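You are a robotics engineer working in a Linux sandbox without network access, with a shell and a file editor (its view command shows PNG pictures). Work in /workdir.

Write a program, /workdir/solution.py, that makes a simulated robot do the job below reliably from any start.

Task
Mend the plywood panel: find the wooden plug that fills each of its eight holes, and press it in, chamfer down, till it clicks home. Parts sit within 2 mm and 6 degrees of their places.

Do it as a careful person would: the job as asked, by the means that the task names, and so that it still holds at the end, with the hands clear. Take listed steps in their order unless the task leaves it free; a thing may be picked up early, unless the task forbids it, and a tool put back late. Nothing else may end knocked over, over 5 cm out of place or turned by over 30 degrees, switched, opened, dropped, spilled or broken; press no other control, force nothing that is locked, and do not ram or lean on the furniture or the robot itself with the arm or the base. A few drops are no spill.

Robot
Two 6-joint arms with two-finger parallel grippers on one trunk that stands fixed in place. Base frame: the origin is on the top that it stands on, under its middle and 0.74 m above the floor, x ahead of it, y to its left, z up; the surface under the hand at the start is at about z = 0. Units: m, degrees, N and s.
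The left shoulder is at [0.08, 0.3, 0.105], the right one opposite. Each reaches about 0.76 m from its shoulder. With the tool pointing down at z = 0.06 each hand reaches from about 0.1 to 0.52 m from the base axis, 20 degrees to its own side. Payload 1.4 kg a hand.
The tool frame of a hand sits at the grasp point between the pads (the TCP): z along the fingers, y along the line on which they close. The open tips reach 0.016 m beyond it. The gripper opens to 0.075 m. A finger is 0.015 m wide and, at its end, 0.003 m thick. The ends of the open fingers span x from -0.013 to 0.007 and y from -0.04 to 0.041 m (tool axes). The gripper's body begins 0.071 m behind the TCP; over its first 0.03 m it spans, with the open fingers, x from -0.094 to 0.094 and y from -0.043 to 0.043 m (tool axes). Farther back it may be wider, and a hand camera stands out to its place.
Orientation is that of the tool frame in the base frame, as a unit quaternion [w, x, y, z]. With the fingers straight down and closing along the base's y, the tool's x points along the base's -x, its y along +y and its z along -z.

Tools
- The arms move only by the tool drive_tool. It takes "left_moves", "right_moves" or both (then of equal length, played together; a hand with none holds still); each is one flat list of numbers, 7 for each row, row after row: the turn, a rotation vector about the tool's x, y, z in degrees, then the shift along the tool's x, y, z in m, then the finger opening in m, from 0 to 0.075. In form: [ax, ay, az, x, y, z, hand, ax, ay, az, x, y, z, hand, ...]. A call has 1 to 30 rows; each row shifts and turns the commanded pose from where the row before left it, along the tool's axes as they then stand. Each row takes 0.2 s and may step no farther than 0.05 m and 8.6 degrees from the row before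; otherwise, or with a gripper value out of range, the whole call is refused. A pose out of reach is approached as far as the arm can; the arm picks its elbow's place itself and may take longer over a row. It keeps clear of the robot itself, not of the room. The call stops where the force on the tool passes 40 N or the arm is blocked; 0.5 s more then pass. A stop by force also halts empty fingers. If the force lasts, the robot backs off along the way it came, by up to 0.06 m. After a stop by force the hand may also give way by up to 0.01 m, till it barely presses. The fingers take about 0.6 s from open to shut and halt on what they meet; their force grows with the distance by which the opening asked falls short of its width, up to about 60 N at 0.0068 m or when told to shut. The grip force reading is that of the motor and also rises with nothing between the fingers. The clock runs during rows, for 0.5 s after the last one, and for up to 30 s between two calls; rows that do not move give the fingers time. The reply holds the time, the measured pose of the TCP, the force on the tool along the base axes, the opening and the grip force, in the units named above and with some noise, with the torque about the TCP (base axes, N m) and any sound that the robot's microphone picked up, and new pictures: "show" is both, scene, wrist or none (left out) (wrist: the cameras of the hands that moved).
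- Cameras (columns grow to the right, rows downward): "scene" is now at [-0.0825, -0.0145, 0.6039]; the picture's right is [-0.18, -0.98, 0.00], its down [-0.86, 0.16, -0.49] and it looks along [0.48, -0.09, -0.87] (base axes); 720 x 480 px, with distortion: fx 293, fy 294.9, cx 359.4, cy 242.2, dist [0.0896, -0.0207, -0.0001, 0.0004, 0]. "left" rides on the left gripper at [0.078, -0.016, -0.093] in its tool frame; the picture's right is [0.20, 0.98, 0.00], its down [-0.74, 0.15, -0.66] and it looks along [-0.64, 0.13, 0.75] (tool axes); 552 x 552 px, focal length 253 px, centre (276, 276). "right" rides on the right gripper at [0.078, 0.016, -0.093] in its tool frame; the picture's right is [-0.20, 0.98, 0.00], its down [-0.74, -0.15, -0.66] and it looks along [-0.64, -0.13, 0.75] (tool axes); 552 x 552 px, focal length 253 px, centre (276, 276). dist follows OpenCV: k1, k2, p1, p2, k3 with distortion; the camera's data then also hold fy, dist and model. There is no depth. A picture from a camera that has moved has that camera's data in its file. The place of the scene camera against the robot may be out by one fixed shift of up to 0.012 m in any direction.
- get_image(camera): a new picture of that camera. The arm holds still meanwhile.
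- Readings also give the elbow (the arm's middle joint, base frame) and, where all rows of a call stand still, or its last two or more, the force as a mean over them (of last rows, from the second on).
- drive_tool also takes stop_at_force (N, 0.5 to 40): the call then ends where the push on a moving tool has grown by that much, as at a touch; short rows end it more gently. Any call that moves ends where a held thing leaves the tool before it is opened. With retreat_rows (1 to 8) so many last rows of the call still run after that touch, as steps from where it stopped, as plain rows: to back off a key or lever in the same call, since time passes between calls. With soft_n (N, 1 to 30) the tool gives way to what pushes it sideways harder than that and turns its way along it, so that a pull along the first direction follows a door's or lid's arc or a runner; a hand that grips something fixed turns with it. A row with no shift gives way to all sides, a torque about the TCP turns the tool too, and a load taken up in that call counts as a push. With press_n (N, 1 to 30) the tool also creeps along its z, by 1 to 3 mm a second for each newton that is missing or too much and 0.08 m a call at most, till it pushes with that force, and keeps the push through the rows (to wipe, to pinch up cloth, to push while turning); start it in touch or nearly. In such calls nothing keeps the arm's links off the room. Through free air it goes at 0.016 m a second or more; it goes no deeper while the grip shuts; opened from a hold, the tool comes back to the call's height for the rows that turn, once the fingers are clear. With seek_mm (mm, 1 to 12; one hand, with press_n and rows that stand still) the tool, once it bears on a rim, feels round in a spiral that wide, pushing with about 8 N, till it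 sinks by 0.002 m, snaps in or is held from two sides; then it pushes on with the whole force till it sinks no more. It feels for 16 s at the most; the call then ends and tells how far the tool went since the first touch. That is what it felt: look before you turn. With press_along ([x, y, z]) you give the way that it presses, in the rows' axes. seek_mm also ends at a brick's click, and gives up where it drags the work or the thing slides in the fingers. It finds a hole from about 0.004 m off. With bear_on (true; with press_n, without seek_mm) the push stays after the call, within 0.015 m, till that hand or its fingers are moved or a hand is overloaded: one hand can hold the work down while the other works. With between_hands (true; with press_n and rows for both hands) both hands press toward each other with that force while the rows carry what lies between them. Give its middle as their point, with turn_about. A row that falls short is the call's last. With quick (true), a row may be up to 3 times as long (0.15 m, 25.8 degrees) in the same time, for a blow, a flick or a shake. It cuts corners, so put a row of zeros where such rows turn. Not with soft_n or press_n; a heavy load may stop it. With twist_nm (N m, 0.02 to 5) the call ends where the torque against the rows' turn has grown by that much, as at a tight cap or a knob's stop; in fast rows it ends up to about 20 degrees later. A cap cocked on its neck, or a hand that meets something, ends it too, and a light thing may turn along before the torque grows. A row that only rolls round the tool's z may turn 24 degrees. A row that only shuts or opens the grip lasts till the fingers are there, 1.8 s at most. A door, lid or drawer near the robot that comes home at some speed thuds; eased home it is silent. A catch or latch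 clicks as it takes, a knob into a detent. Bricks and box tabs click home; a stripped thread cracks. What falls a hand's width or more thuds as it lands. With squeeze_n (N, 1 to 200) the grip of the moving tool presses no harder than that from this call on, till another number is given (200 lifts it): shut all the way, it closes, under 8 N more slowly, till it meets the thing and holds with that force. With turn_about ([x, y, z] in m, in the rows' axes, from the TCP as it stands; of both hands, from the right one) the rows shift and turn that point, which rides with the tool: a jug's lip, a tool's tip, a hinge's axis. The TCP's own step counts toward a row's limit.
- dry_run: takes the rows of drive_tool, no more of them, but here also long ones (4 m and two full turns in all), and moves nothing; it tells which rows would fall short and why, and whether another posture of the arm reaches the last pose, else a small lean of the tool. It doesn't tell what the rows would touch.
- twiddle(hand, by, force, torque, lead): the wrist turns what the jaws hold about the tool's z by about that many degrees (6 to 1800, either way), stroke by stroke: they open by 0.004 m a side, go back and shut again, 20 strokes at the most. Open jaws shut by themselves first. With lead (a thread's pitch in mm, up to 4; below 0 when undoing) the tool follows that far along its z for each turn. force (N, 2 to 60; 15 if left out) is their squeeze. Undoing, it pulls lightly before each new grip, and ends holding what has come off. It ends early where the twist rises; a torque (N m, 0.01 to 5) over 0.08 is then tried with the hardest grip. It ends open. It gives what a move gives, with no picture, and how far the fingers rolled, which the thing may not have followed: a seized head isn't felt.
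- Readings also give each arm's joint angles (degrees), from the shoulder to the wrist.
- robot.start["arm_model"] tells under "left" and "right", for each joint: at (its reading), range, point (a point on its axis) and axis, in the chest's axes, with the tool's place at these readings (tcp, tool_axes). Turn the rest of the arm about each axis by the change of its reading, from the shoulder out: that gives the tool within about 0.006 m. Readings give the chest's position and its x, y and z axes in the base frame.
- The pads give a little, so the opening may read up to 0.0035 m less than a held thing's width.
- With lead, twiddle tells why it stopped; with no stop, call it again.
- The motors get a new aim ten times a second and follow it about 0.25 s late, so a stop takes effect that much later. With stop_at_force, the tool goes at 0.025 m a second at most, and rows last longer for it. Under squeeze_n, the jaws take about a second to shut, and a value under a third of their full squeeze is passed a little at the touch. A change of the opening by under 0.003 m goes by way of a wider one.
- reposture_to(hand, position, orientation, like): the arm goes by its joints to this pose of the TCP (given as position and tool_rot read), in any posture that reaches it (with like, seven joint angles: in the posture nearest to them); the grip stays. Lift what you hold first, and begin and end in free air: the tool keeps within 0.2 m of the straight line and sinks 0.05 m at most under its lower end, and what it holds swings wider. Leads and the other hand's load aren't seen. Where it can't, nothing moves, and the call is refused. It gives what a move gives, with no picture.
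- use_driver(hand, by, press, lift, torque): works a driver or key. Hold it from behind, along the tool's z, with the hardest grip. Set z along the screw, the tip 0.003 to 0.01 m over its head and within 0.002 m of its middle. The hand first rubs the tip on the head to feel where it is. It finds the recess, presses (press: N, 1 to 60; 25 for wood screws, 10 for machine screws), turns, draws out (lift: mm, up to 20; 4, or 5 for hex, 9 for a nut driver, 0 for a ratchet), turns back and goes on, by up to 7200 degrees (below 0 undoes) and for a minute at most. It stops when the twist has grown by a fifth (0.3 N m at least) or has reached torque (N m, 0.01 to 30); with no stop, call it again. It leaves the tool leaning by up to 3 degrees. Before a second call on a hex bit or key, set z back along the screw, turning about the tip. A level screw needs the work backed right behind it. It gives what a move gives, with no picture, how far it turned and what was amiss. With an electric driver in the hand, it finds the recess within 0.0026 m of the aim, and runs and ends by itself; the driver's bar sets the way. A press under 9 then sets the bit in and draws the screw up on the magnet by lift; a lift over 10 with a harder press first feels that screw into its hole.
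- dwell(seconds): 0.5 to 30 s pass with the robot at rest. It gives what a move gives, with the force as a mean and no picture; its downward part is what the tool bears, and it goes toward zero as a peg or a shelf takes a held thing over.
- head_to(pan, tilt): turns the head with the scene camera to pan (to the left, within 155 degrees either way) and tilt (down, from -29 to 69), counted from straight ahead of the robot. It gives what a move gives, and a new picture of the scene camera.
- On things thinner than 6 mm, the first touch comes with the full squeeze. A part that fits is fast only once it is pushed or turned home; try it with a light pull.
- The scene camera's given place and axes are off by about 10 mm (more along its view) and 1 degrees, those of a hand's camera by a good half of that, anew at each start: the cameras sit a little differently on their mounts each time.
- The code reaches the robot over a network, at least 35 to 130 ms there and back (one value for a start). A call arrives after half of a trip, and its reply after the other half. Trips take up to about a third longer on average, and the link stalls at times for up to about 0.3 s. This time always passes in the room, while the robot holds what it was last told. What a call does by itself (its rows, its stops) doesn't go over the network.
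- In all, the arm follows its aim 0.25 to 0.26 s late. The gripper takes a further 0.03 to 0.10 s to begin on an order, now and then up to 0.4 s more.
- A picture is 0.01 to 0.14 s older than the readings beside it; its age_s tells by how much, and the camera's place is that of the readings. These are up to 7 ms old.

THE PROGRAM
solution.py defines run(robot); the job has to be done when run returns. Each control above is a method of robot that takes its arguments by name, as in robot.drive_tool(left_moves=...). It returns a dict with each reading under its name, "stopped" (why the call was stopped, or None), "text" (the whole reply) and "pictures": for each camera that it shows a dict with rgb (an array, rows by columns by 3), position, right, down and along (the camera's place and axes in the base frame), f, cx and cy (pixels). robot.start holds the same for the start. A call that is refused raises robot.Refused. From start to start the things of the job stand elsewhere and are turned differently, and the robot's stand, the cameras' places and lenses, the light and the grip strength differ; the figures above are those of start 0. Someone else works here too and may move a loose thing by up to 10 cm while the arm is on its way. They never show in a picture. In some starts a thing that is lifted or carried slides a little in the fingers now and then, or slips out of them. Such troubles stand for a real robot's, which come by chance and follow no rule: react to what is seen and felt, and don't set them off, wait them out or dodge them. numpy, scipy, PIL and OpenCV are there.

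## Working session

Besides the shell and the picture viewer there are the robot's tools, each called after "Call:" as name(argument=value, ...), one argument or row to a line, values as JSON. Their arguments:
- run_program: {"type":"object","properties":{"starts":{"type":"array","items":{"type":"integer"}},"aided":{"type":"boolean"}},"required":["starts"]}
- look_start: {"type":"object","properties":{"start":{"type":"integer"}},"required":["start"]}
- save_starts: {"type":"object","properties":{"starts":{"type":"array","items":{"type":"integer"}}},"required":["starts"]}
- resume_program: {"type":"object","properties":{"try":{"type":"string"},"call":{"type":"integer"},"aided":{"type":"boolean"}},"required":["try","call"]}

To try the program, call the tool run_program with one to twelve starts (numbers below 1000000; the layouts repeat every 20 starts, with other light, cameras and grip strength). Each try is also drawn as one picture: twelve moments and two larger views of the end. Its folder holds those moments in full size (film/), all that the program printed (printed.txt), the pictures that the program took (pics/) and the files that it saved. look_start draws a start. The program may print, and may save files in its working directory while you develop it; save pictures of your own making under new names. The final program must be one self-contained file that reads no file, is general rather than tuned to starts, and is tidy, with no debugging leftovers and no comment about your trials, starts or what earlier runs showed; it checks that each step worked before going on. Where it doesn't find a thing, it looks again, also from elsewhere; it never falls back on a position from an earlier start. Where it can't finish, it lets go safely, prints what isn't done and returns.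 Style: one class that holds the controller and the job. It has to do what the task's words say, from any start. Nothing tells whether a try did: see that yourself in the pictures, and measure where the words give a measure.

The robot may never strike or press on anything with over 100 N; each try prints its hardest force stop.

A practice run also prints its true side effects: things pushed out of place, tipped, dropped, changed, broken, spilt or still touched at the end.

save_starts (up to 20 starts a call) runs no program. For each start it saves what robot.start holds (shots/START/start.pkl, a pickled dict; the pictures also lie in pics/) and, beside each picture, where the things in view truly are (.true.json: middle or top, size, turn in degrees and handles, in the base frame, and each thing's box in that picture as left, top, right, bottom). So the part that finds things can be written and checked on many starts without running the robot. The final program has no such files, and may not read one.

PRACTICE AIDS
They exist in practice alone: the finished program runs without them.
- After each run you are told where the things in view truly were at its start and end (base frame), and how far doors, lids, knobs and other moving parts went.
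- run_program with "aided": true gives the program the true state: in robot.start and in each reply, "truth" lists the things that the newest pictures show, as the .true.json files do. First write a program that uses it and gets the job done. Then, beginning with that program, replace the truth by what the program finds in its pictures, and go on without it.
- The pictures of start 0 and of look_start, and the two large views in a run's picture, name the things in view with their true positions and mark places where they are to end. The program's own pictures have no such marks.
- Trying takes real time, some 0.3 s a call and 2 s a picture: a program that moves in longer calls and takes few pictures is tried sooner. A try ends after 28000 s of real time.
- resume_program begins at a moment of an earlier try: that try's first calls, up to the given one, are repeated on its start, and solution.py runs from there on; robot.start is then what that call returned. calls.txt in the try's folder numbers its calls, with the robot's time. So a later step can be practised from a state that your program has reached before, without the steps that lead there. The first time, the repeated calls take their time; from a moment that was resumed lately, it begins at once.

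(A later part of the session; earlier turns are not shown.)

```bash
cd /workdir; ls; ls dev runs; cat mk.sh dev/mk.sh 2>/dev/null; wc -l dev/*.py
```

```text
dev
m0.png
m12.png
m16.png
m4.png
m8.png
mk.sh
pics
runs
shots
solution.py
start0
z.png
dev:
a_head.py
b_arm.py
ba.py
ba2.py
c_job.py
cal.py
cal2.py
dbg.py
dev.py
e1.py
e2.py
e3.py
e4.py
e5.py
e6.py
e7.py
holes.pkl
kin.py
lib0.py
lib1.py
off.py
t1.py
t10.py
t11.py
t2.py
t3.py
t4.py
t5.py
t6.py
t7.py
t8.py
t9.py
views.pkl
vis0.py

runs:
002_start0
003_start13
003_start16
003_start3
004_start3
005_start3
006_start1
007_start1
008_start1
009_start1
010_start1
011_start1
012_start1
013_start1
cd /workdir; cat dev/a_head.py dev/b_arm.py dev/c_*.py dev/dbg.py $1 > solution.py; python -m pyflakes solution.py 2>/dev/null | grep -v redefinition; python -c "import ast;ast.parse(open('solution.py').read())"
   356 dev/a_head.py
   376 dev/b_arm.py
    81 dev/ba.py
    26 dev/ba2.py
   404 dev/c_job.py
    21 dev/cal.py
    36 dev/cal2.py
    51 dev/dbg.py
     8 dev/dev.py
    25 dev/e1.py
    23 dev/e2.py
    21 dev/e3.py
    13 dev/e4.py
    34 dev/e5.py
    47 dev/e6.py
    26 dev/e7.py
    38 dev/kin.py
    40 dev/lib0.py
    21 dev/lib1.py
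    26 dev/off.py
    19 dev/t1.py
    20 dev/t10.py
    29 dev/t11.py
    18 dev/t2.py
    15 dev/t3.py
     9 dev/t4.py
    17 dev/t5.py
    24 dev/t6.py
    24 dev/t7.py
    18 dev/t8.py
    34 dev/t9.py
    34 dev/vis0.py
  1934 total
```

```bash
cd /workdir; cat dev/a_head.py
```

```text
"""Mend the plywood panel: find the plug for each hole and press it home."""

import re
from itertools import product
from types import SimpleNamespace as Record

import cv2
import numpy as np
from scipy.ndimage import gaussian_filter1d, map_coordinates
from scipy.optimize import least_squares
from scipy.spatial.transform import Rotation

# The parts (m).
HOLE_COUNT = 8
PANEL = Record(kind="board", length=0.44, width=0.24)
PANEL_TOP = 0.024
HOLE_DEPTH = 0.0065
PLAY = 0.001             # by so much a hole looks larger than its plug
PLUG_HEIGHT = 0.016
CHAMFER = 0.0024
BOAT_END = 0.0043        # width of a boat's blunt ends
TRAY_FLOOR = 0.004

# The hands (tool frame, m); a finger's y counts from its pad.
HANDS = ("left", "right")
JOINTS = [0, 1, 3, 4, 5, 6]
OPEN = 0.075
TIP = np.array([0.0062, 0.0015, 0.016])
FINGER = 1e-3 * np.array([[7, 0, 16], [7, 3, 16], [-4, 0, 16], [-4, 3, 16], [-12, 0, 6],
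                          [-52, 0, -44], [13, 0, -65], [13, 22, -55], [-45, 22, -50]])
BODY_ROW = 395           # below this row a hand camera shows only the gripper and the far room
DOWN = np.diag([-1.0, 1.0, -1.0, 1.0])
BITE = 0.0065            # how far the fingertips reach down a plug's side
TRAVEL = 0.075           # height of the tool at which a held plug clears the table's things

# How far an arm may differ from its model: joint zeros, sag of the joints per metre of lever,
# and turn and shift of its foot and of its camera.
DEG = np.pi / 180
ARM_SPREAD = np.r_[np.full(6, 3 * DEG), np.array([0.01, 2, 3, 10, 6, 0.01]) * DEG,
                   0.7 * DEG, 0.7 * DEG, 0.01 * DEG, 0.012, 0.012, 0.008,
                   np.full(3, 0.6 * DEG), np.full(3, 0.008)]
# How far a plug may be from its expected pose (turn and shift in its own frame).
SNUG = np.array([0.7 * DEG, 1.2 * DEG, 1.5 * DEG, 0.0015, 0.0007, 0.0007])     # as it was gripped
SLID = np.array([0.7 * DEG, 7 * DEG, 1.5 * DEG, 0.005, 0.0007, 0.003])         # slid in the fingers
LOOSE = np.array([2 * DEG, 3 * DEG, 3 * DEG, 0.003, 0.003, 0.0015])            # let go on the panel

EDGE_BLOOM = 0.22        # px by which bright areas seem to swell


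# ---------------------------------------------------------------- poses and outlines

def motion(step):
    """The pose made of a rotation vector and a shift."""
    pose = np.eye(4)
    pose[:3, :3] = cv2.Rodrigues(np.array(step[:3], float))[0]
    pose[:3, 3] = step[3:]
    return pose


def step_of(pose):
    return np.r_[Rotation.from_matrix(pose[:3, :3]).as_rotvec(), pose[:3, 3]]


def inverse(pose):
    back = np.eye(4)
    back[:3, :3] = pose[:3, :3].T
    back[:3, 3] = -pose[:3, :3].T @ pose[:3, 3]
    return back


def shift(x, y, z):
    return motion([0, 0, 0, x, y, z])


def level(x, y, z, yaw):
    return motion([0, 0, yaw, x, y, z])


def yaw_of(pose):
    return np.arctan2(pose[1, 0], pose[0, 0])


def wrap(angle, period=2 * np.pi):
    return (angle + period / 2) % period - period / 2


def carry(pose, points):
    return points @ pose[:3, :3].T + pose[:3, 3]


def outline(shape, count=72):
    """Points round a shape in its own plane, with their outward normals."""
    half, side = shape.length / 2, shape.width / 2
    along = 1 - (np.arange(count // 2) + 0.5) * 4 / count
    if shape.kind == "board":
        points = np.r_[np.c_[np.full(len(along), half), -along * side],
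                       np.c_[along * half, np.full(len(along), side)]]
        normals = np.repeat(np.eye(2), len(along), axis=0)
    elif shape.kind == "boat":
        bulge = side - BOAT_END / 2
        radius = (half ** 2 + bulge ** 2) / (2 * bulge)
        sines = along[1:-1] * half / radius
        normals = np.c_[sines, np.sqrt(1 - sines ** 2)]
        end = np.c_[np.full(5, half), np.linspace(-0.25, 0.25, 5) * BOAT_END]
        points = np.r_[radius * normals + [0, side - radius], end]
        normals = np.r_[normals, np.tile([1, 0], (5, 1))]
    else:
        straight = along[1::3] if shape.kind == "oval" else along[:0]
        angles = np.pi * ((np.arange(len(along) - len(straight)) + 0.5)
                          / (len(along) - len(straight)) - 0.5)
        normals = np.r_[np.c_[np.cos(angles), np.sin(angles)], np.tile([0, 1], (len(straight), 1))]
        points = side * normals + np.outer(np.r_[np.ones(len(angles)), straight], [half - side, 0])
    return (np.pad(np.r_[points, -points], ((0, 0), (0, 1))),
            np.pad(np.r_[normals, -normals], ((0, 0), (0, 1))))


def placed(shape, pose):
    points, normals = outline(shape)
    return carry(pose, points), normals @ pose[:3, :3].T


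# ---------------------------------------------------------------- pictures

def project(view, points):
    """Pixels of points given in the camera's frame."""
    ray = points[:, :2] / np.maximum(points[:, 2:], 1e-3)
    r2 = np.minimum((ray ** 2).sum(1, keepdims=True), 3.0)
    return ray * (1 + view.bend[0] * r2 + view.bend[1] * r2 ** 2) * view.focal + view.centre


def pixels(view, points):
    return project(view, carry(inverse(view.pose), points))


def overhead(view, frame, half_x, half_y, cell):
    """The picture as seen from straight above the plane of a frame, and where that is known."""
    xs, ys = np.meshgrid(np.arange(-half_x, half_x, cell), np.arange(-half_y, half_y, cell))
    uv = pixels(view, carry(frame, np.c_[xs.ravel(), ys.ravel(), np.zeros(xs.size)]))
    uv = np.clip(uv, -9, 4000).reshape(*xs.shape, 2).astype(np.float32)
    known = cv2.remap(view.clear, uv, None, cv2.INTER_NEAREST) > 0
    return cv2.remap(view.rgb, uv, None, cv2.INTER_LINEAR), known, np.dstack([xs, ys])


def woody(rgb):
    """Where a picture has the warm colour of wood, lit or shaded."""
    red, blue = rgb[..., 0], rgb[..., 2]
    return (red - blue > 0.17 * red + 9) | ((red > 225) & (red > blue))


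def bluish(rgb):
    """Where a picture has the colour of the table."""
    return rgb[..., 2] - rgb[..., 0] > 0.16 * (rgb[..., 2] + rgb[..., 0]) + 2


def lit_wood(rgb, known):
    wood = woody(rgb) & known
    return wood & (rgb[..., 0] > 0.6 * np.percentile(rgb[..., 0][wood], 80)) if wood.any() else wood


def blobs(mask, known):
    """The patches of a mask that lie wholly in the known part of the picture."""
    count, labels = cv2.connectedComponents(mask.astype(np.uint8), connectivity=4)
    unknown = np.pad(~known[1:-1, 1:-1], 1, constant_values=True).astype(np.uint8)
    cut = set(np.unique(labels[cv2.dilate(unknown, np.ones((3, 3), np.uint8)) > 0]))
    sizes = np.bincount(labels.ravel())
    return [labels == k for k in range(1, count) if k not in cut and sizes[k] >= 6]


def spread_of(points):
    """Middle, direction, length and width of a patch of points."""
    middle = points.mean(0)
    axis = np.linalg.eigh(np.cov(points.T))[1][:, 1]
    return (middle, wrap(np.arctan2(axis[1], axis[0]), np.pi),
            np.ptp(points @ axis), np.ptp(points @ [-axis[1], axis[0]]))


def crossings(view, pose, points, normals, reach):
    """The lines of pixels that cross an outline at a pose in the camera's frame."""
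    inside = carry(pose, points)
    uv = project(view, inside)
    tangent = project(view, carry(pose, points + 1e-4 * np.cross([0, 0, 1], normals))) - uv
    across = np.c_[tangent[:, 1], -tangent[:, 0]] / (np.hypot(*tangent.T)[:, None] + 1e-12)
    outward = project(view, carry(pose, points + 1e-4 * normals)) - uv
    across *= np.sign((outward * across).sum(1))[:, None]
    steps = np.arange(-reach - 2, reach + 2.01, 0.25)
    track = (uv[:, None] + steps[None, :, None] * across[:, None]).T[::-1]
    clear = map_coordinates(view.clear, track, order=0).T > 0
    red, blue = (map_coordinates(view.rgb[..., k], track, order=1, mode="nearest").T for k in (0, 2))
    return Record(uv=uv, across=across, steps=steps, red=red, blue=blue,
                  seen=(inside[:, 2] > 0.03) & clear[:, np.abs(steps) <= 1.5].all(1),
                  usable=clear & np.roll(clear, 4, 1) & np.roll(clear, -4, 1) & (np.abs(steps) <= reach))


def summits(lines, slope):
    return lines.usable & (slope >= np.roll(slope, 1, 1)) & (slope > np.roll(slope, -1, 1))


def edges_at(lines, slope, chosen, bloom):
    """The pixels of the chosen summits of a slope, to a fraction of a step."""
    chosen = np.clip(chosen, 1, len(lines.steps) - 2)
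    before, at, after = (slope[np.arange(len(chosen)), chosen + k] for k in (-1, 0, 1))
    offset = lines.steps[chosen] + 0.125 * (before - after) / np.minimum(before - 2 * at + after, -1e-6)
    return lines.uv + (offset + bloom)[:, None] * lines.across


def rim_edges(lines):
    """On each line, the last step up to bright wood: the pixels, and which lines have one."""
    slope = 4 * gaussian_filter1d(lines.red, max(2.5, (lines.steps[-1] - 2) / 3), axis=1, order=1)
    peaks = summits(lines, slope) & (slope > np.maximum(0.45 * (slope * lines.usable).max(1, keepdims=True), 4))
    last = len(lines.steps) - 1 - np.argmax(peaks[:, ::-1], 1)
    return edges_at(lines, slope, last, EDGE_BLOOM), lines.seen & peaks.any(1)


def any_edges(lines):
    """On each line, the clearest near step in brightness or colour, whichever way it goes."""
    red, blue = (4 * gaussian_filter1d(side, 2.5, axis=1, order=1) for side in (lines.red, lines.blue))
    slope = np.hypot(red, red - blue)
    merit = summits(lines, slope) * (slope > 4) * np.sqrt(slope) / (1 + (lines.steps / 1.5) ** 2)
    best = merit.argmax(1)
    rise = np.tanh(red[np.arange(len(best)), best] / 40)
    return edges_at(lines, slope, best, EDGE_BLOOM * rise), lines.seen & (merit.max(1) > 0)


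def fit_outline(view, guess, points, normals, spread, reaches, edges=rim_edges, start=np.zeros(6)):
    """Fit an outline to the picture's edges, from a guess of its pose that holds to a spread.

    Poses are in the camera's frame. Gives the pose, the information that the picture holds
    about it, and the share of the visible outline that lies on an edge.
    """
    step, prior = start, np.diag(1 / np.asarray(spread) ** 2)
    for reach in reaches:
        lines = crossings(view, guess @ motion(step), points, normals, reach)
        edge, found = edges(lines)
        edge, across, used = edge[found], lines.across[found], points[found]
        for _ in range(4):
            pose = guess @ motion(step)
            inside = carry(pose, used)
            miss = ((project(view, inside) - edge) * across).sum(1)
            pull = across * view.focal / inside[:, 2:]
            pull = np.c_[pull, -(pull * inside[:, :2]).sum(1) / inside[:, 2]] @ pose[:3, :3]
            jacobian = np.c_[np.cross(used, pull), pull]
            weighted = jacobian.T / ((reach / 4) ** 2 + miss ** 2)
            information = weighted @ jacobian
            change = np.linalg.solve(information + prior, -weighted @ miss - prior @ step)
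            step = step_of(motion(step) @ motion(change))
    return Record(pose=guess @ motion(step), information=information, seen=int(lines.seen.sum()),
                  support=(np.abs(miss) < 0.8).sum() / max(lines.seen.sum(), 1))


def plug_edges(shape, camera):
    """The edges of a plug that a camera sees: its top's rim, and the foot of the near wall."""
    points, normals = outline(shape)
    toward = camera - points
    shown = (toward * normals).sum(1) / toward[:, 2]
    thin = np.abs(shown - 0.05) < 0.08
    foot = points - [0, 0, PLUG_HEIGHT - CHAMFER]
    return np.r_[points[~thin], foot[shown > 0.13]], np.r_[normals[~thin], normals[shown > 0.13]]


def fit_plug(view, shape, guess, spread):
    """Fit a plug to a picture, trying all poses of its top within about twice a spread."""
    guess = inverse(view.pose) @ guess
    points, normals = plug_edges(shape, inverse(guess)[:3, 3])
    lines = crossings(view, guess, points, normals, 2)
    red, blue = (cv2.GaussianBlur(view.rgb[..., k], None, 1.0) for k in (0, 2))
    slopes = np.dstack([*np.gradient(red)[::-1], *np.gradient(red - blue)[::-1]]) * view.clear[..., None]
    random, steps, width = np.random.default_rng(0), np.zeros((1, 6)), 1.0
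    for count in (1500, 600, 300):
        steps = steps[random.integers(len(steps), size=count)] + width * random.normal(size=(count, 6))
        turns = Rotation.from_rotvec(steps[:, :3] * spread[:3]).as_matrix()
        tried = points @ turns.transpose(0, 2, 1) + (steps[:, None, 3:] * spread[3:])
        uv = project(view, carry(guess, tried.reshape(-1, 3))).reshape(count, -1, 2)
        slope = cv2.remap(slopes, uv.astype(np.float32), None, cv2.INTER_LINEAR)
        slope = np.linalg.norm((slope.reshape(count, -1, 2, 2) * lines.across[:, None]).sum(3), axis=2)
        merit = (slope / (slope + 15)).sum(1) - 0.25 * (steps ** 2).sum(1)
        steps, width = steps[np.argsort(-merit)[:12]], width / 3
    fit = fit_outline(view, guess, points, normals, spread, (2, 2, 2), any_edges, steps[0] * spread)
    fit.pose = view.pose @ fit.pose
    return fit


def fingertips(views, expected):
    """The pixels of both open fingertips: they stay dark while the background changes."""
    still = np.percentile([view.rgb.max(2) for view in views], 80, axis=0).astype(np.float32)
    tips = []
    for u, v in np.round(expected).astype(int):
        patch = cv2.resize(still[v - 30:v + 30, u - 30:u + 30], None, fx=4, fy=4)
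        finger = np.percentile(patch[-40:], 10)
        labels = cv2.connectedComponents((patch < (np.median(patch[:60]) + finger) / 2).astype(np.uint8))[1]
        low = labels[-1][labels[-1] > 0]
        if not len(low):
            return None
        rows, columns = np.nonzero(labels == np.bincount(low).argmax())
        if rows.min() < 8 or np.ptp(columns[rows < rows.min() + 24]) > 56:
            return None
        tips.append([u - 30 + (columns[rows < rows.min() + 6].mean() - 1.5) / 4,
                     v - 30 + (rows.min() - 2) / 4])
    return np.array(tips)


def locate_panel(view, centre, half, yaws):
    """The level pose at which the panel's shape best covers wood that has holes in it."""
    cell = 0.004
    rgb, known, grid = overhead(view, level(*centre, PANEL_TOP, 0), half, half, cell)
    wood = lit_wood(rgb, known)
    other = known & ~wood & (rgb[..., 2] > rgb[..., 0] + 8)
    score = wood.astype(np.float32) - other
    holes = np.zeros_like(score)
    for blob in blobs(~wood, known):
        if blob.sum() * cell ** 2 < 0.003 and rgb[blob].mean(0)[0] > rgb[blob].mean(0)[2]:
            holes += blob / blob.sum()
    span = np.arange(-70, 71) * cell
    best = None
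    for yaw in yaws:
        u = np.abs(span[None] * np.cos(yaw) + span[:, None] * np.sin(yaw)) - PANEL.length / 2
        v = np.abs(span[:, None] * np.cos(yaw) - span[None] * np.sin(yaw)) - PANEL.width / 2
        inside, rim = np.maximum(u, v) < 0, np.maximum(u, v) < 0.03
        fit = cv2.filter2D(score, -1, (2.0 * inside - rim) / inside.sum(), borderType=0)
        count = cv2.filter2D(holes, -1, 1.0 * inside, borderType=0)
        fit = np.where(count > 0.9, fit + 0.1 * count, -1)
        at = np.unravel_index(fit.argmax(), fit.shape)
        if fit[at] > (0.3 if best is None else best[0]):
            best = fit[at], level(*(centre + grid[at]), PANEL_TOP, yaw)
    return None if best is None else best[1]


def cover(grid, points):
    """The cells of an overhead grid that lie within the convex hull of some points."""
    cell = grid[0, 1, 0] - grid[0, 0, 0]
    corners = np.round((points[:, :2] - grid[0, 0]) / cell * 16).astype(np.int32)
    mask = np.zeros(grid.shape[:2], np.uint8)
    return cv2.fillConvexPoly(mask, cv2.convexHull(corners), 1, shift=4) > 0


def match_plug(view, blob, grid, top, shape):
    """Fit a plug, lying flat with its top at some height, to a patch of wood seen from above."""
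    patch, camera = grid[blob], view.pose[:3, 3]
    middle, yaw, _, _ = spread_of(patch)
    away = (middle - camera[:2]) / np.linalg.norm(middle - camera[:2])
    aside = np.array([-away[1], away[0]])
    pose = level(0, 0, top, yaw)
    rim = placed(shape, pose)[0][:, :2]
    pose[:2, 3] = (away * ((patch @ away).max() - (rim @ away).max())
                   + aside * ((patch @ aside).max() + (patch @ aside).min()) / 2)
    fit = fit_plug(view, shape, pose, np.array([0.3 * DEG, 0.3 * DEG, 6 * DEG, 0.002, 0.002, 0.001]))
    rim = placed(shape, fit.pose)[0]
    foot = rim - [0, 0, PLUG_HEIGHT]
    face = cover(grid, on_plane(camera, rim, top))
    whole = cover(grid, on_plane(camera, np.r_[rim, foot], top))
    misfit = ((face & ~blob).sum() + (blob & ~whole).sum()) / max(face.sum(), 1)
    return Record(pose=fit.pose, misfit=misfit, support=fit.support)


def on_plane(camera, points, height):
    """Where the rays from a camera through some points meet a level plane."""
    return camera + (points - camera) * (height - camera[2]) / (points[..., 2:] - camera[2])
```

```bash
cd /workdir; cat dev/b_arm.py
```

```text
class PanelMender:
    """The controller and the job."""

    def __init__(self, robot):
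        self.robot = robot
        self.reading = robot.start
        self.arms = {hand: self.new_arm(hand) for hand in HANDS}
        self.panel = None        # pose of the middle of its top
        self.holes = []
        self.working = None      # the hand that is out over the table
        self.held = None         # the plug in that hand
        self.fast = False        # whether the last plug was heard to click home

    # ------------------------------------------------------------ the arms' model

    def new_arm(self, hand):
        start = self.robot.start
        model, chest = start["arm_model"][hand], np.array(start["chest position"])
        axes = np.array(model["axis"])[JOINTS]
        home = shift(*(chest + model["tcp"]))
        home[:3, :3] = Rotation.from_matrix(np.array(model["tool_axes"]).T).as_matrix()
        return Record(at=np.radians(model["at"])[JOINTS], limits=np.radians(model["range"])[JOINTS],
                      points=chest + np.array(model["point"])[JOINTS], home=home,
                      axes=axes / np.linalg.norm(axes, axis=1, keepdims=True),
                      mount=inverse(self.read_pose(hand)) @ self.camera_pose(start["pictures"][hand]),
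                      errors=np.zeros(len(ARM_SPREAD)), aim=self.read_pose(hand), opening=OPEN,
                      sightings=[], tips=None)

    @staticmethod
    def camera_pose(picture):
        pose = shift(*picture["position"])
        axes = np.c_[picture["right"], picture["down"], picture["along"]]
        pose[:3, :3] = Rotation.from_matrix(axes).as_matrix()
        return pose

    def read_pose(self, hand):
        pose = shift(*self.reading[hand + "_position"])
        pose[:3, :3] = Rotation.from_quat(np.roll(self.reading[hand + "_tool_rot"], -1)).as_matrix()
        return pose

    def chain(self, hand, joints):
        """The tool's pose as the motors reckon it, and the joints' points and axes."""
        arm, pose, points, axes = self.arms[hand], np.eye(4), [], []
        for point, axis, angle in zip(arm.points, arm.axes, joints - arm.at):
            points.append(carry(pose, point))
            axes.append(pose[:3, :3] @ axis)
            turn = motion([*(axis * angle), 0, 0, 0])
            turn[:3, 3] = point - turn[:3, :3] @ point
            pose = pose @ turn
        return pose @ arm.home, np.array(points), np.array(axes)

    def true_pose(self, hand, joints, errors=None):
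        """Where the tool truly is at these joint readings."""
        errors = self.arms[hand].errors if errors is None else errors
        _, points, axes = self.chain(hand, joints)
        lever = points[5] - points
        sag = errors[6:12] * (lever[:, 0] * axes[:, 1] - lever[:, 1] * axes[:, 0])
        foot = shift(*points[0])
        return foot @ motion(errors[12:18]) @ inverse(foot) @ self.chain(hand, joints + errors[:6] + sag)[0]

    def true_mount(self, hand, errors=None):
        arm = self.arms[hand]
        return arm.mount @ motion((arm.errors if errors is None else errors)[18:])

    def solve(self, hand, pose, joints, true=True):
        """The joint readings that put the tool at a pose, or None."""
        for _ in range(40):
            read, points, axes = self.chain(hand, joints)
            now = self.true_pose(hand, joints) if true else read
            miss = np.r_[0.3 * step_of(pose @ inverse(now))[:3], pose[:3, 3] - now[:3, 3]]
            if np.linalg.norm(miss) < 1e-5:
                return joints
            jacobian = np.r_[0.3 * axes.T, np.cross(axes, read[:3, 3] - points).T]
            change = np.linalg.solve(jacobian.T @ jacobian + 1e-5 * np.eye(6), jacobian.T @ miss)
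            joints = joints + change * min(1, 0.4 / np.abs(change).max())
        return None

    def joints(self, hand, read=None):
        """The joint readings, made finer by a reading of the tool's pose."""
        rough = np.radians(self.reading[hand + "_joint angles"])[JOINTS]
        fine = self.solve(hand, self.read_pose(hand) if read is None else read, rough, true=False)
        return rough if fine is None else fine

    def tool(self, hand):
        return self.true_pose(hand, self.joints(hand))

    def bearing(self, hand, point):
        x, y = point[:2] - self.arms[hand].points[0, :2]
        return np.arctan2(y, x)

    def posture(self, hand, pose):
        """Joint readings for a pose, off the robot's body, the joints' ends and a stretched elbow."""
        arm, bearing = self.arms[hand], self.bearing(hand, pose[:3, 3])
        body = carry(pose, np.linspace([-0.06, 0, -0.09], [0.07, 0, -0.09], 6))[:, :2]
        if np.hypot(*body.T).min() < 0.085 or np.hypot(*(body - arm.points[0, :2]).T).min() < 0.11:
            return None
        seed = arm.at.copy()
        seed[0] += bearing * arm.axes[0, 2]
        seed[5] += wrap(yaw_of(pose @ DOWN) - bearing) * arm.axes[5, 2]
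        joints = self.solve(hand, pose, seed)
        if joints is None or joints[2] < 52 * DEG:
            return None
        free = (joints > arm.limits[:, 0] + 3 * DEG) & (joints < arm.limits[:, 1] - 3 * DEG)
        return joints if free.all() else None

    def leaning(self, hand, point, heading, lean):
        """The tool at a point with its camera looking along a heading, fingers leaning outward."""
        bearing = self.bearing(hand, point)
        return (level(*point, bearing) @ motion([0, -lean, 0, 0, 0, 0])
                @ level(0, 0, 0, heading - bearing) @ DOWN)

    def upright(self, hand, point, heading, most=45):
        """The pose at a point and heading that leans least, or None if it is out of reach."""
        for lean in np.arange(0, most + 1, 3) * DEG:
            pose = self.leaning(hand, point, heading, lean)
            if self.posture(hand, pose) is not None:
                return pose
        return None

    # ------------------------------------------------------------ moving

    def drive(self, hand, aims, opening=None, rest=1):
        """Send the commanded pose through a list of aims; tells whether it got through."""
        arm, rows = self.arms[hand], []
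        arm.opening = arm.opening if opening is None else float(np.clip(opening, 0, OPEN))
        for aim in list(aims) + [(list(aims) or [arm.aim])[-1]] * rest:
            step = step_of(inverse(arm.aim) @ aim)
            rows.append([*np.degrees(step[:3]).tolist(), *step[3:].tolist(), arm.opening])
            arm.aim = aim
        for first in range(0, len(rows), 30):
            moves = {hand + "_moves": sum(rows[first:first + 30], [])}
            self.reading = self.robot.drive_tool(**moves)
            for sound in re.findall("snap|click|pop", str(self.reading.get("heard"))):
                self.fast = sound != "pop"
            if self.reading["stopped"] or "out of reach" in self.reading["text"]:
                arm.aim = self.read_pose(hand)
                return False
        return True

    def move(self, hand, pose, pace=0.035, opening=None):
        """Take the tool to a pose, straight if it is near and by the joints if it is far."""
        arm = self.arms[hand]
        goal = None if pose is None else self.posture(hand, pose)
        if goal is None:
            raise RuntimeError(f"a place is out of the {hand} hand's reach")
        begin = self.solve(hand, arm.aim, self.joints(hand), true=False)
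        begin = self.joints(hand) if begin is None else begin
        end = self.chain(hand, goal)[0]
        way = step_of(inverse(arm.aim) @ end)
        near = np.linalg.norm(way[3:]) < 0.07 and np.abs(goal - begin).max() < 25 * DEG
        for count in range(1, 200):
            parts = np.arange(1, count + 1) / count
            aims = [arm.aim @ motion(way * part) if near else
                    self.chain(hand, begin + (goal - begin) * part)[0] for part in parts]
            for aim, part in zip(aims, parts):
                aim[2, 3] = arm.aim[2, 3] + part * (end[2, 3] - arm.aim[2, 3])
            steps = np.array([step_of(inverse(a) @ b) for a, b in zip([arm.aim] + aims, aims)])
            if (np.linalg.norm(steps[:, :3], axis=1).max() < 8.4 * DEG
                    and np.linalg.norm(steps[:, 3:], axis=1).max() < pace):
                break
        arrived = self.drive(hand, aims, opening)
        self.check_hold(hand)
        if not arrived:
            raise RuntimeError(f"the {hand} hand was stopped: {self.reading['stopped']}")

    def settle(self, hand, pose, within, tries=4):
        """Trim the command until the tool, which trails it, has come to a pose."""
        goal = self.chain(hand, self.solve(hand, pose, self.joints(hand)))[0]
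        for _ in range(tries):
            miss = step_of(inverse(self.read_pose(hand)) @ goal)
            if np.linalg.norm(miss[3:]) < within and np.linalg.norm(miss[:3]) < 0.6 * DEG:
                break
            trim = np.clip(0.85 * miss, -np.repeat([3 * DEG, 0.006], 3), np.repeat([3 * DEG, 0.006], 3))
            self.drive(hand, [self.arms[hand].aim @ motion(trim)], rest=0)

    def rise(self, hand, height=TRAVEL):
        """Lift the tool straight up, and draw it in a little if it is at the end of its reach."""
        here = self.tool(hand)
        if here[2, 3] < height - 0.008:
            inward = np.r_[self.arms[hand].points[0, :2] - here[:2, 3], 0]
            for part in np.arange(0, 0.2, 0.01):
                pose = shift(*(part * inward + [0, 0, height - here[2, 3]])) @ here
                if self.posture(hand, pose) is not None:
                    return self.move(hand, pose, pace=0.015)
            self.drive(hand, [shift(0, 0, z) @ self.arms[hand].aim for z in (0.015, 0.03, 0.045)])

    def travel(self, hand, pose, opening=None):
        """Go to a pose above the table's things, with the other hand out of the way."""
        if self.working not in (None, hand):
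            self.park(self.working)
        self.working = hand
        self.rise(hand)
        self.move(hand, pose, opening=opening)
        arm, read = self.arms[hand], self.read_pose(hand)
        drift = step_of(inverse(arm.aim) @ read)
        if np.linalg.norm(drift[:3]) > 1.5 * DEG:
            arm.aim = read
        elif np.linalg.norm(drift[3:]) > 0.004:
            arm.aim = shift(*(read - arm.aim)[:3, 3]) @ arm.aim

    def park(self, hand):
        foot = self.arms[hand].points[0]
        point = np.array([foot[0] + 0.28, 1.45 * foot[1], 0.13])
        self.rise(hand)
        self.move(hand, self.upright(hand, point, self.bearing(hand, point)))

    # ------------------------------------------------------------ seeing

    def look(self, camera):
        """A new picture, with the camera's true pose and the part that the hand leaves clear."""
        return self.view_of(camera, self.robot.get_image(camera=camera))

    def view_of(self, camera, reply):
        picture = reply["pictures"][camera]
        view = Record(hand=camera, rgb=picture["rgb"].astype(np.float32),
                      focal=np.array([picture["f"], picture.get("fy", picture["f"])]),
                      centre=np.array([picture["cx"], picture["cy"]]),
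                      bend=picture.get("dist", [0, 0]), pose=self.camera_pose(picture),
                      clear=np.ones(picture["rgb"].shape[:2], np.uint8))
        if camera in HANDS:
            view.joints = self.joints(camera, view.pose @ inverse(self.arms[camera].mount))
            view.opening = self.reading[camera + "_opening"]
            self.register(view)
        return view

    def register(self, view):
        """Bring a hand camera's pose and its mask of the fingers up to the present calibration."""
        mount = self.true_mount(view.hand)
        view.tool = self.true_pose(view.hand, view.joints)
        view.pose = view.tool @ mount
        hidden = np.zeros_like(view.clear)
        for side in (-1, 1):
            finger = (FINGER + [0, view.opening / 2, 0]) * [1, side, 1]
            corners = np.round(project(view, carry(inverse(mount), finger))).astype(np.int32)
            cv2.fillConvexPoly(hidden, cv2.convexHull(corners), 1)
        margin = 31 if self.arms[view.hand].tips is None else 5
        view.clear = 1 - cv2.dilate(hidden, np.ones((margin, margin), np.uint8))
        view.clear[BODY_ROW:] = 0

    def tip_pixels(self, view, errors=None):
        tips = (TIP + [0, view.opening / 2, 0]) * [[1, -1, 1], [1, 1, 1]]
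        return project(view, carry(inverse(self.true_mount(view.hand, errors)), tips))

    # ------------------------------------------------------------ the panel

    def panel_outline(self, view, pose, holes):
        """The rims of the holes and those edges of the panel that face away from the camera."""
        points, normals = outline(PANEL)
        camera = inverse(pose)[:3, 3]
        away = ((points - camera) * normals).sum(1) > 0.005
        parts = [(points[away], -normals[away])] + [placed(hole, hole.pose) for hole in holes]
        return [np.concatenate(part) for part in zip(*parts)]

    def fit_panel(self, view, spread, reaches):
        guess = inverse(view.pose) @ self.panel
        holes = [hole for hole in self.holes if not hole.filled]
        return fit_outline(view, guess, *self.panel_outline(view, guess, holes), spread, reaches)

    def calibrate(self, hand, move_panel):
        """Fit the arm's errors, and the panel's place if asked, to what its camera has seen."""
        arm, size = self.arms[hand], len(ARM_SPREAD)
        weights = []
        for view in arm.sightings:
            back = inverse(view.fit.pose)
            lever = np.cross(back[:3, 3], np.eye(3)).T
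            noise = np.block([[np.eye(3), np.zeros((3, 3))], [lever, np.eye(3)]]) * np.repeat([0.13 * DEG, 0.0004], 3)
            covariance = np.linalg.inv(view.fit.information + np.eye(6)) + noise @ noise.T
            weights.append(np.linalg.inv(np.linalg.cholesky(covariance)))

        def unpack(x):
            return x[:size] * ARM_SPREAD, self.panel @ level(*(0.03 * x[size:size + 2]), 0, 0.1 * x[-1]) if move_panel else self.panel

        def misses(x):
            errors, panel = unpack(x)
            mount = self.true_mount(hand, errors)
            poses = [weight @ step_of(inverse(self.true_pose(hand, view.joints, errors) @ mount @ view.fit.pose) @ panel)
                     for view, weight in zip(arm.sightings, weights)]
            tips = [] if arm.tips is None else (self.tip_pixels(arm.sightings[0], errors) - arm.tips).ravel() / 0.4
            return np.concatenate([x, *poses, tips])

        x = np.r_[arm.errors / ARM_SPREAD, np.zeros(3 * move_panel)]
        arm.errors, self.panel = unpack(least_squares(misses, x, loss="soft_l1", f_scale=3, max_nfev=6).x)
        for view in arm.sightings:
            self.register(view)

    def note_holes(self, view):
        """Add the holes that a picture shows for the first time."""
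        frame = view.pose @ view.fit.pose
        rgb, known, grid = overhead(view, frame, PANEL.length / 2 - 0.005, PANEL.width / 2 - 0.005, 0.001)
        for blob in blobs(~lit_wood(rgb, known), known):
            middle, yaw, length, width = spread_of(grid[blob])
            new = all(np.hypot(*(hole.pose[:2, 3] - middle)) > 0.03 for hole in self.holes)
            if new and 0.012 < width < 0.06 and length < 0.12 and blob.sum() * 1e-6 > 0.6 * length * width:
                self.holes.append(Record(kind="round" if length < 1.35 * width else "oval", length=length + 0.001,
                                         width=width + 0.001, pose=level(*middle, 0, yaw), filled=False, plug=None, last=None, tries=0))

    def measure_hole(self, hole, views, reach):
        """Fit a hole's place, size and kind of shape to its rim in all pictures of the panel."""
        rim = []
        for view in views:
            edge, found = rim_edges(crossings(view, view.fit.pose, *placed(hole, hole.pose), reach))
            camera = inverse(view.fit.pose)
            rays = np.c_[(edge[found] - view.centre) / view.focal, np.ones(found.sum())] @ camera[:3, :3].T
            depth = -camera[2, 3] / rays[:, 2:]
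            rim.append(np.c_[camera[:2, 3] + rays[:, :2] * depth, view.focal[0] / depth])
        rim = np.concatenate(rim)

        def shaped(kind, x):
            return Record(kind=kind, length=x[3 if kind != "round" else 4], width=x[4], pose=level(x[0], x[1], 0, x[2] * (kind != "round")))

        def misses(x, kind):
            points, normals = (part[:, :2] for part in placed(shaped(kind, x), shaped(kind, x).pose))
            nearest = ((rim[:, None, :2] - points) ** 2).sum(2).argmin(1)
            return ((rim[:, :2] - points[nearest]) * normals[nearest]).sum(1) * rim[:, 2]

        x = np.r_[hole.pose[:2, 3], yaw_of(hole.pose), hole.length, hole.width]
        fits = {kind: least_squares(misses, x, args=(kind,), loss="cauchy", f_scale=reach / 5, x_scale=[1, 1, 30, 1, 1], max_nfev=12)
                for kind in (["round"] if hole.kind == "round" else ["oval", "boat"])}
        kind = min(fits, key=lambda name: fits[name].cost)
        vars(hole).update(vars(shaped(kind, fits[kind].x)))

    def sight_panel(self, hand, point, heading, lean):
        """Look at the panel from a pose, and improve the arm's calibration by it."""
        arm = self.arms[hand]
        pose = self.leaning(hand, point, heading, lean)
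        if self.posture(hand, pose) is None:
            pose = self.upright(hand, point, heading)
        if pose is None:
            return
        self.travel(hand, pose, OPEN)
        view = self.look(hand)
        rough = len(arm.sightings) < 2
        guess = self.panel
        if rough:
            guess = locate_panel(view, self.panel[:2, 3], 0.32, yaw_of(self.panel) + np.arange(-8, 9, 2) * DEG)
            if guess is None:
                return
        guess = inverse(view.pose) @ guess
        view.fit = fit_outline(view, guess, *self.panel_outline(view, guess, self.holes),
                               np.repeat([5 * DEG, 0.02], 3), (30, 24, 16, 10, 6, 3, 2) if rough else (16, 10, 6, 3, 2))
        if view.fit.support > 0.6 and view.fit.seen > 30:
            arm.sightings.append(view)
            if len(arm.sightings) >= 3:
                arm.tips = fingertips(arm.sightings, self.tip_pixels(view))
            self.calibrate(hand, hand == "right")
        return view

    def survey(self):
        """Find the panel, map its holes and calibrate the right arm on it."""
        self.panel = locate_panel(self.view_of("scene", self.robot.start), np.array([0.35, -0.1]), 0.7, np.arange(-180, 0, 3) * DEG)
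        views = self.arms["right"].sightings
        for across, along, height, roll, lean in [(0.03, 0, 0.15, 0, 6), (0.02, 0.09, 0.13, 70, 0), (-0.05, 0.12, 0.09, 80, 0), (0.07, 0.13, 0.08, 60, 0), (0.1, 0.06, 0.12, 0, 25),
                                                  (-0.04, 0, 0.10, 0, -10), (0.08, -0.1, 0.08, 0, 0), (0.05, -0.12, 0.17, -60, 20), (-0.04, -0.12, 0.08, -80, 0), (0.03, 0, 0.09, -90, 0)]:
            point = np.r_[self.panel[:2, 3] + [across, along], height]
            count = len(views)
            self.sight_panel("right", point, self.bearing("right", point) + roll * DEG, lean * DEG)
            if len(views) >= 3 and len(views) > count:
                self.refine_map(views, 4)
        for _ in range(2):
            self.refine_map(views, 2)
        self.calibrate("right", True)

    def refine_map(self, views, reach):
        for view in views:
            self.note_holes(view)
        for hole in self.holes:
            self.measure_hole(hole, views, reach)
        for view in views:
            view.fit = fit_outline(view, view.fit.pose, *self.panel_outline(view, view.fit.pose, self.holes), np.repeat([1 * DEG, 0.004], 3), (reach, 2))

    def calibrate_left(self):
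        for x, y, height, roll, lean in [(-0.02, 0.2, 0.14, -20, 15), (0.04, 0.2, 0.09, -50, 15), (-0.1, 0.17, 0.08, 20, 0), (-0.06, 0.14, 0.12, 50, 25), (0.06, 0.26, 0.13, -80, 5), (0.0, 0.12, 0.10, -15, 30)]:
            point = np.r_[self.panel[:2, 3] + [x, y], height]
            self.sight_panel("left", point, self.bearing("left", point) + roll * DEG, lean * DEG)
```

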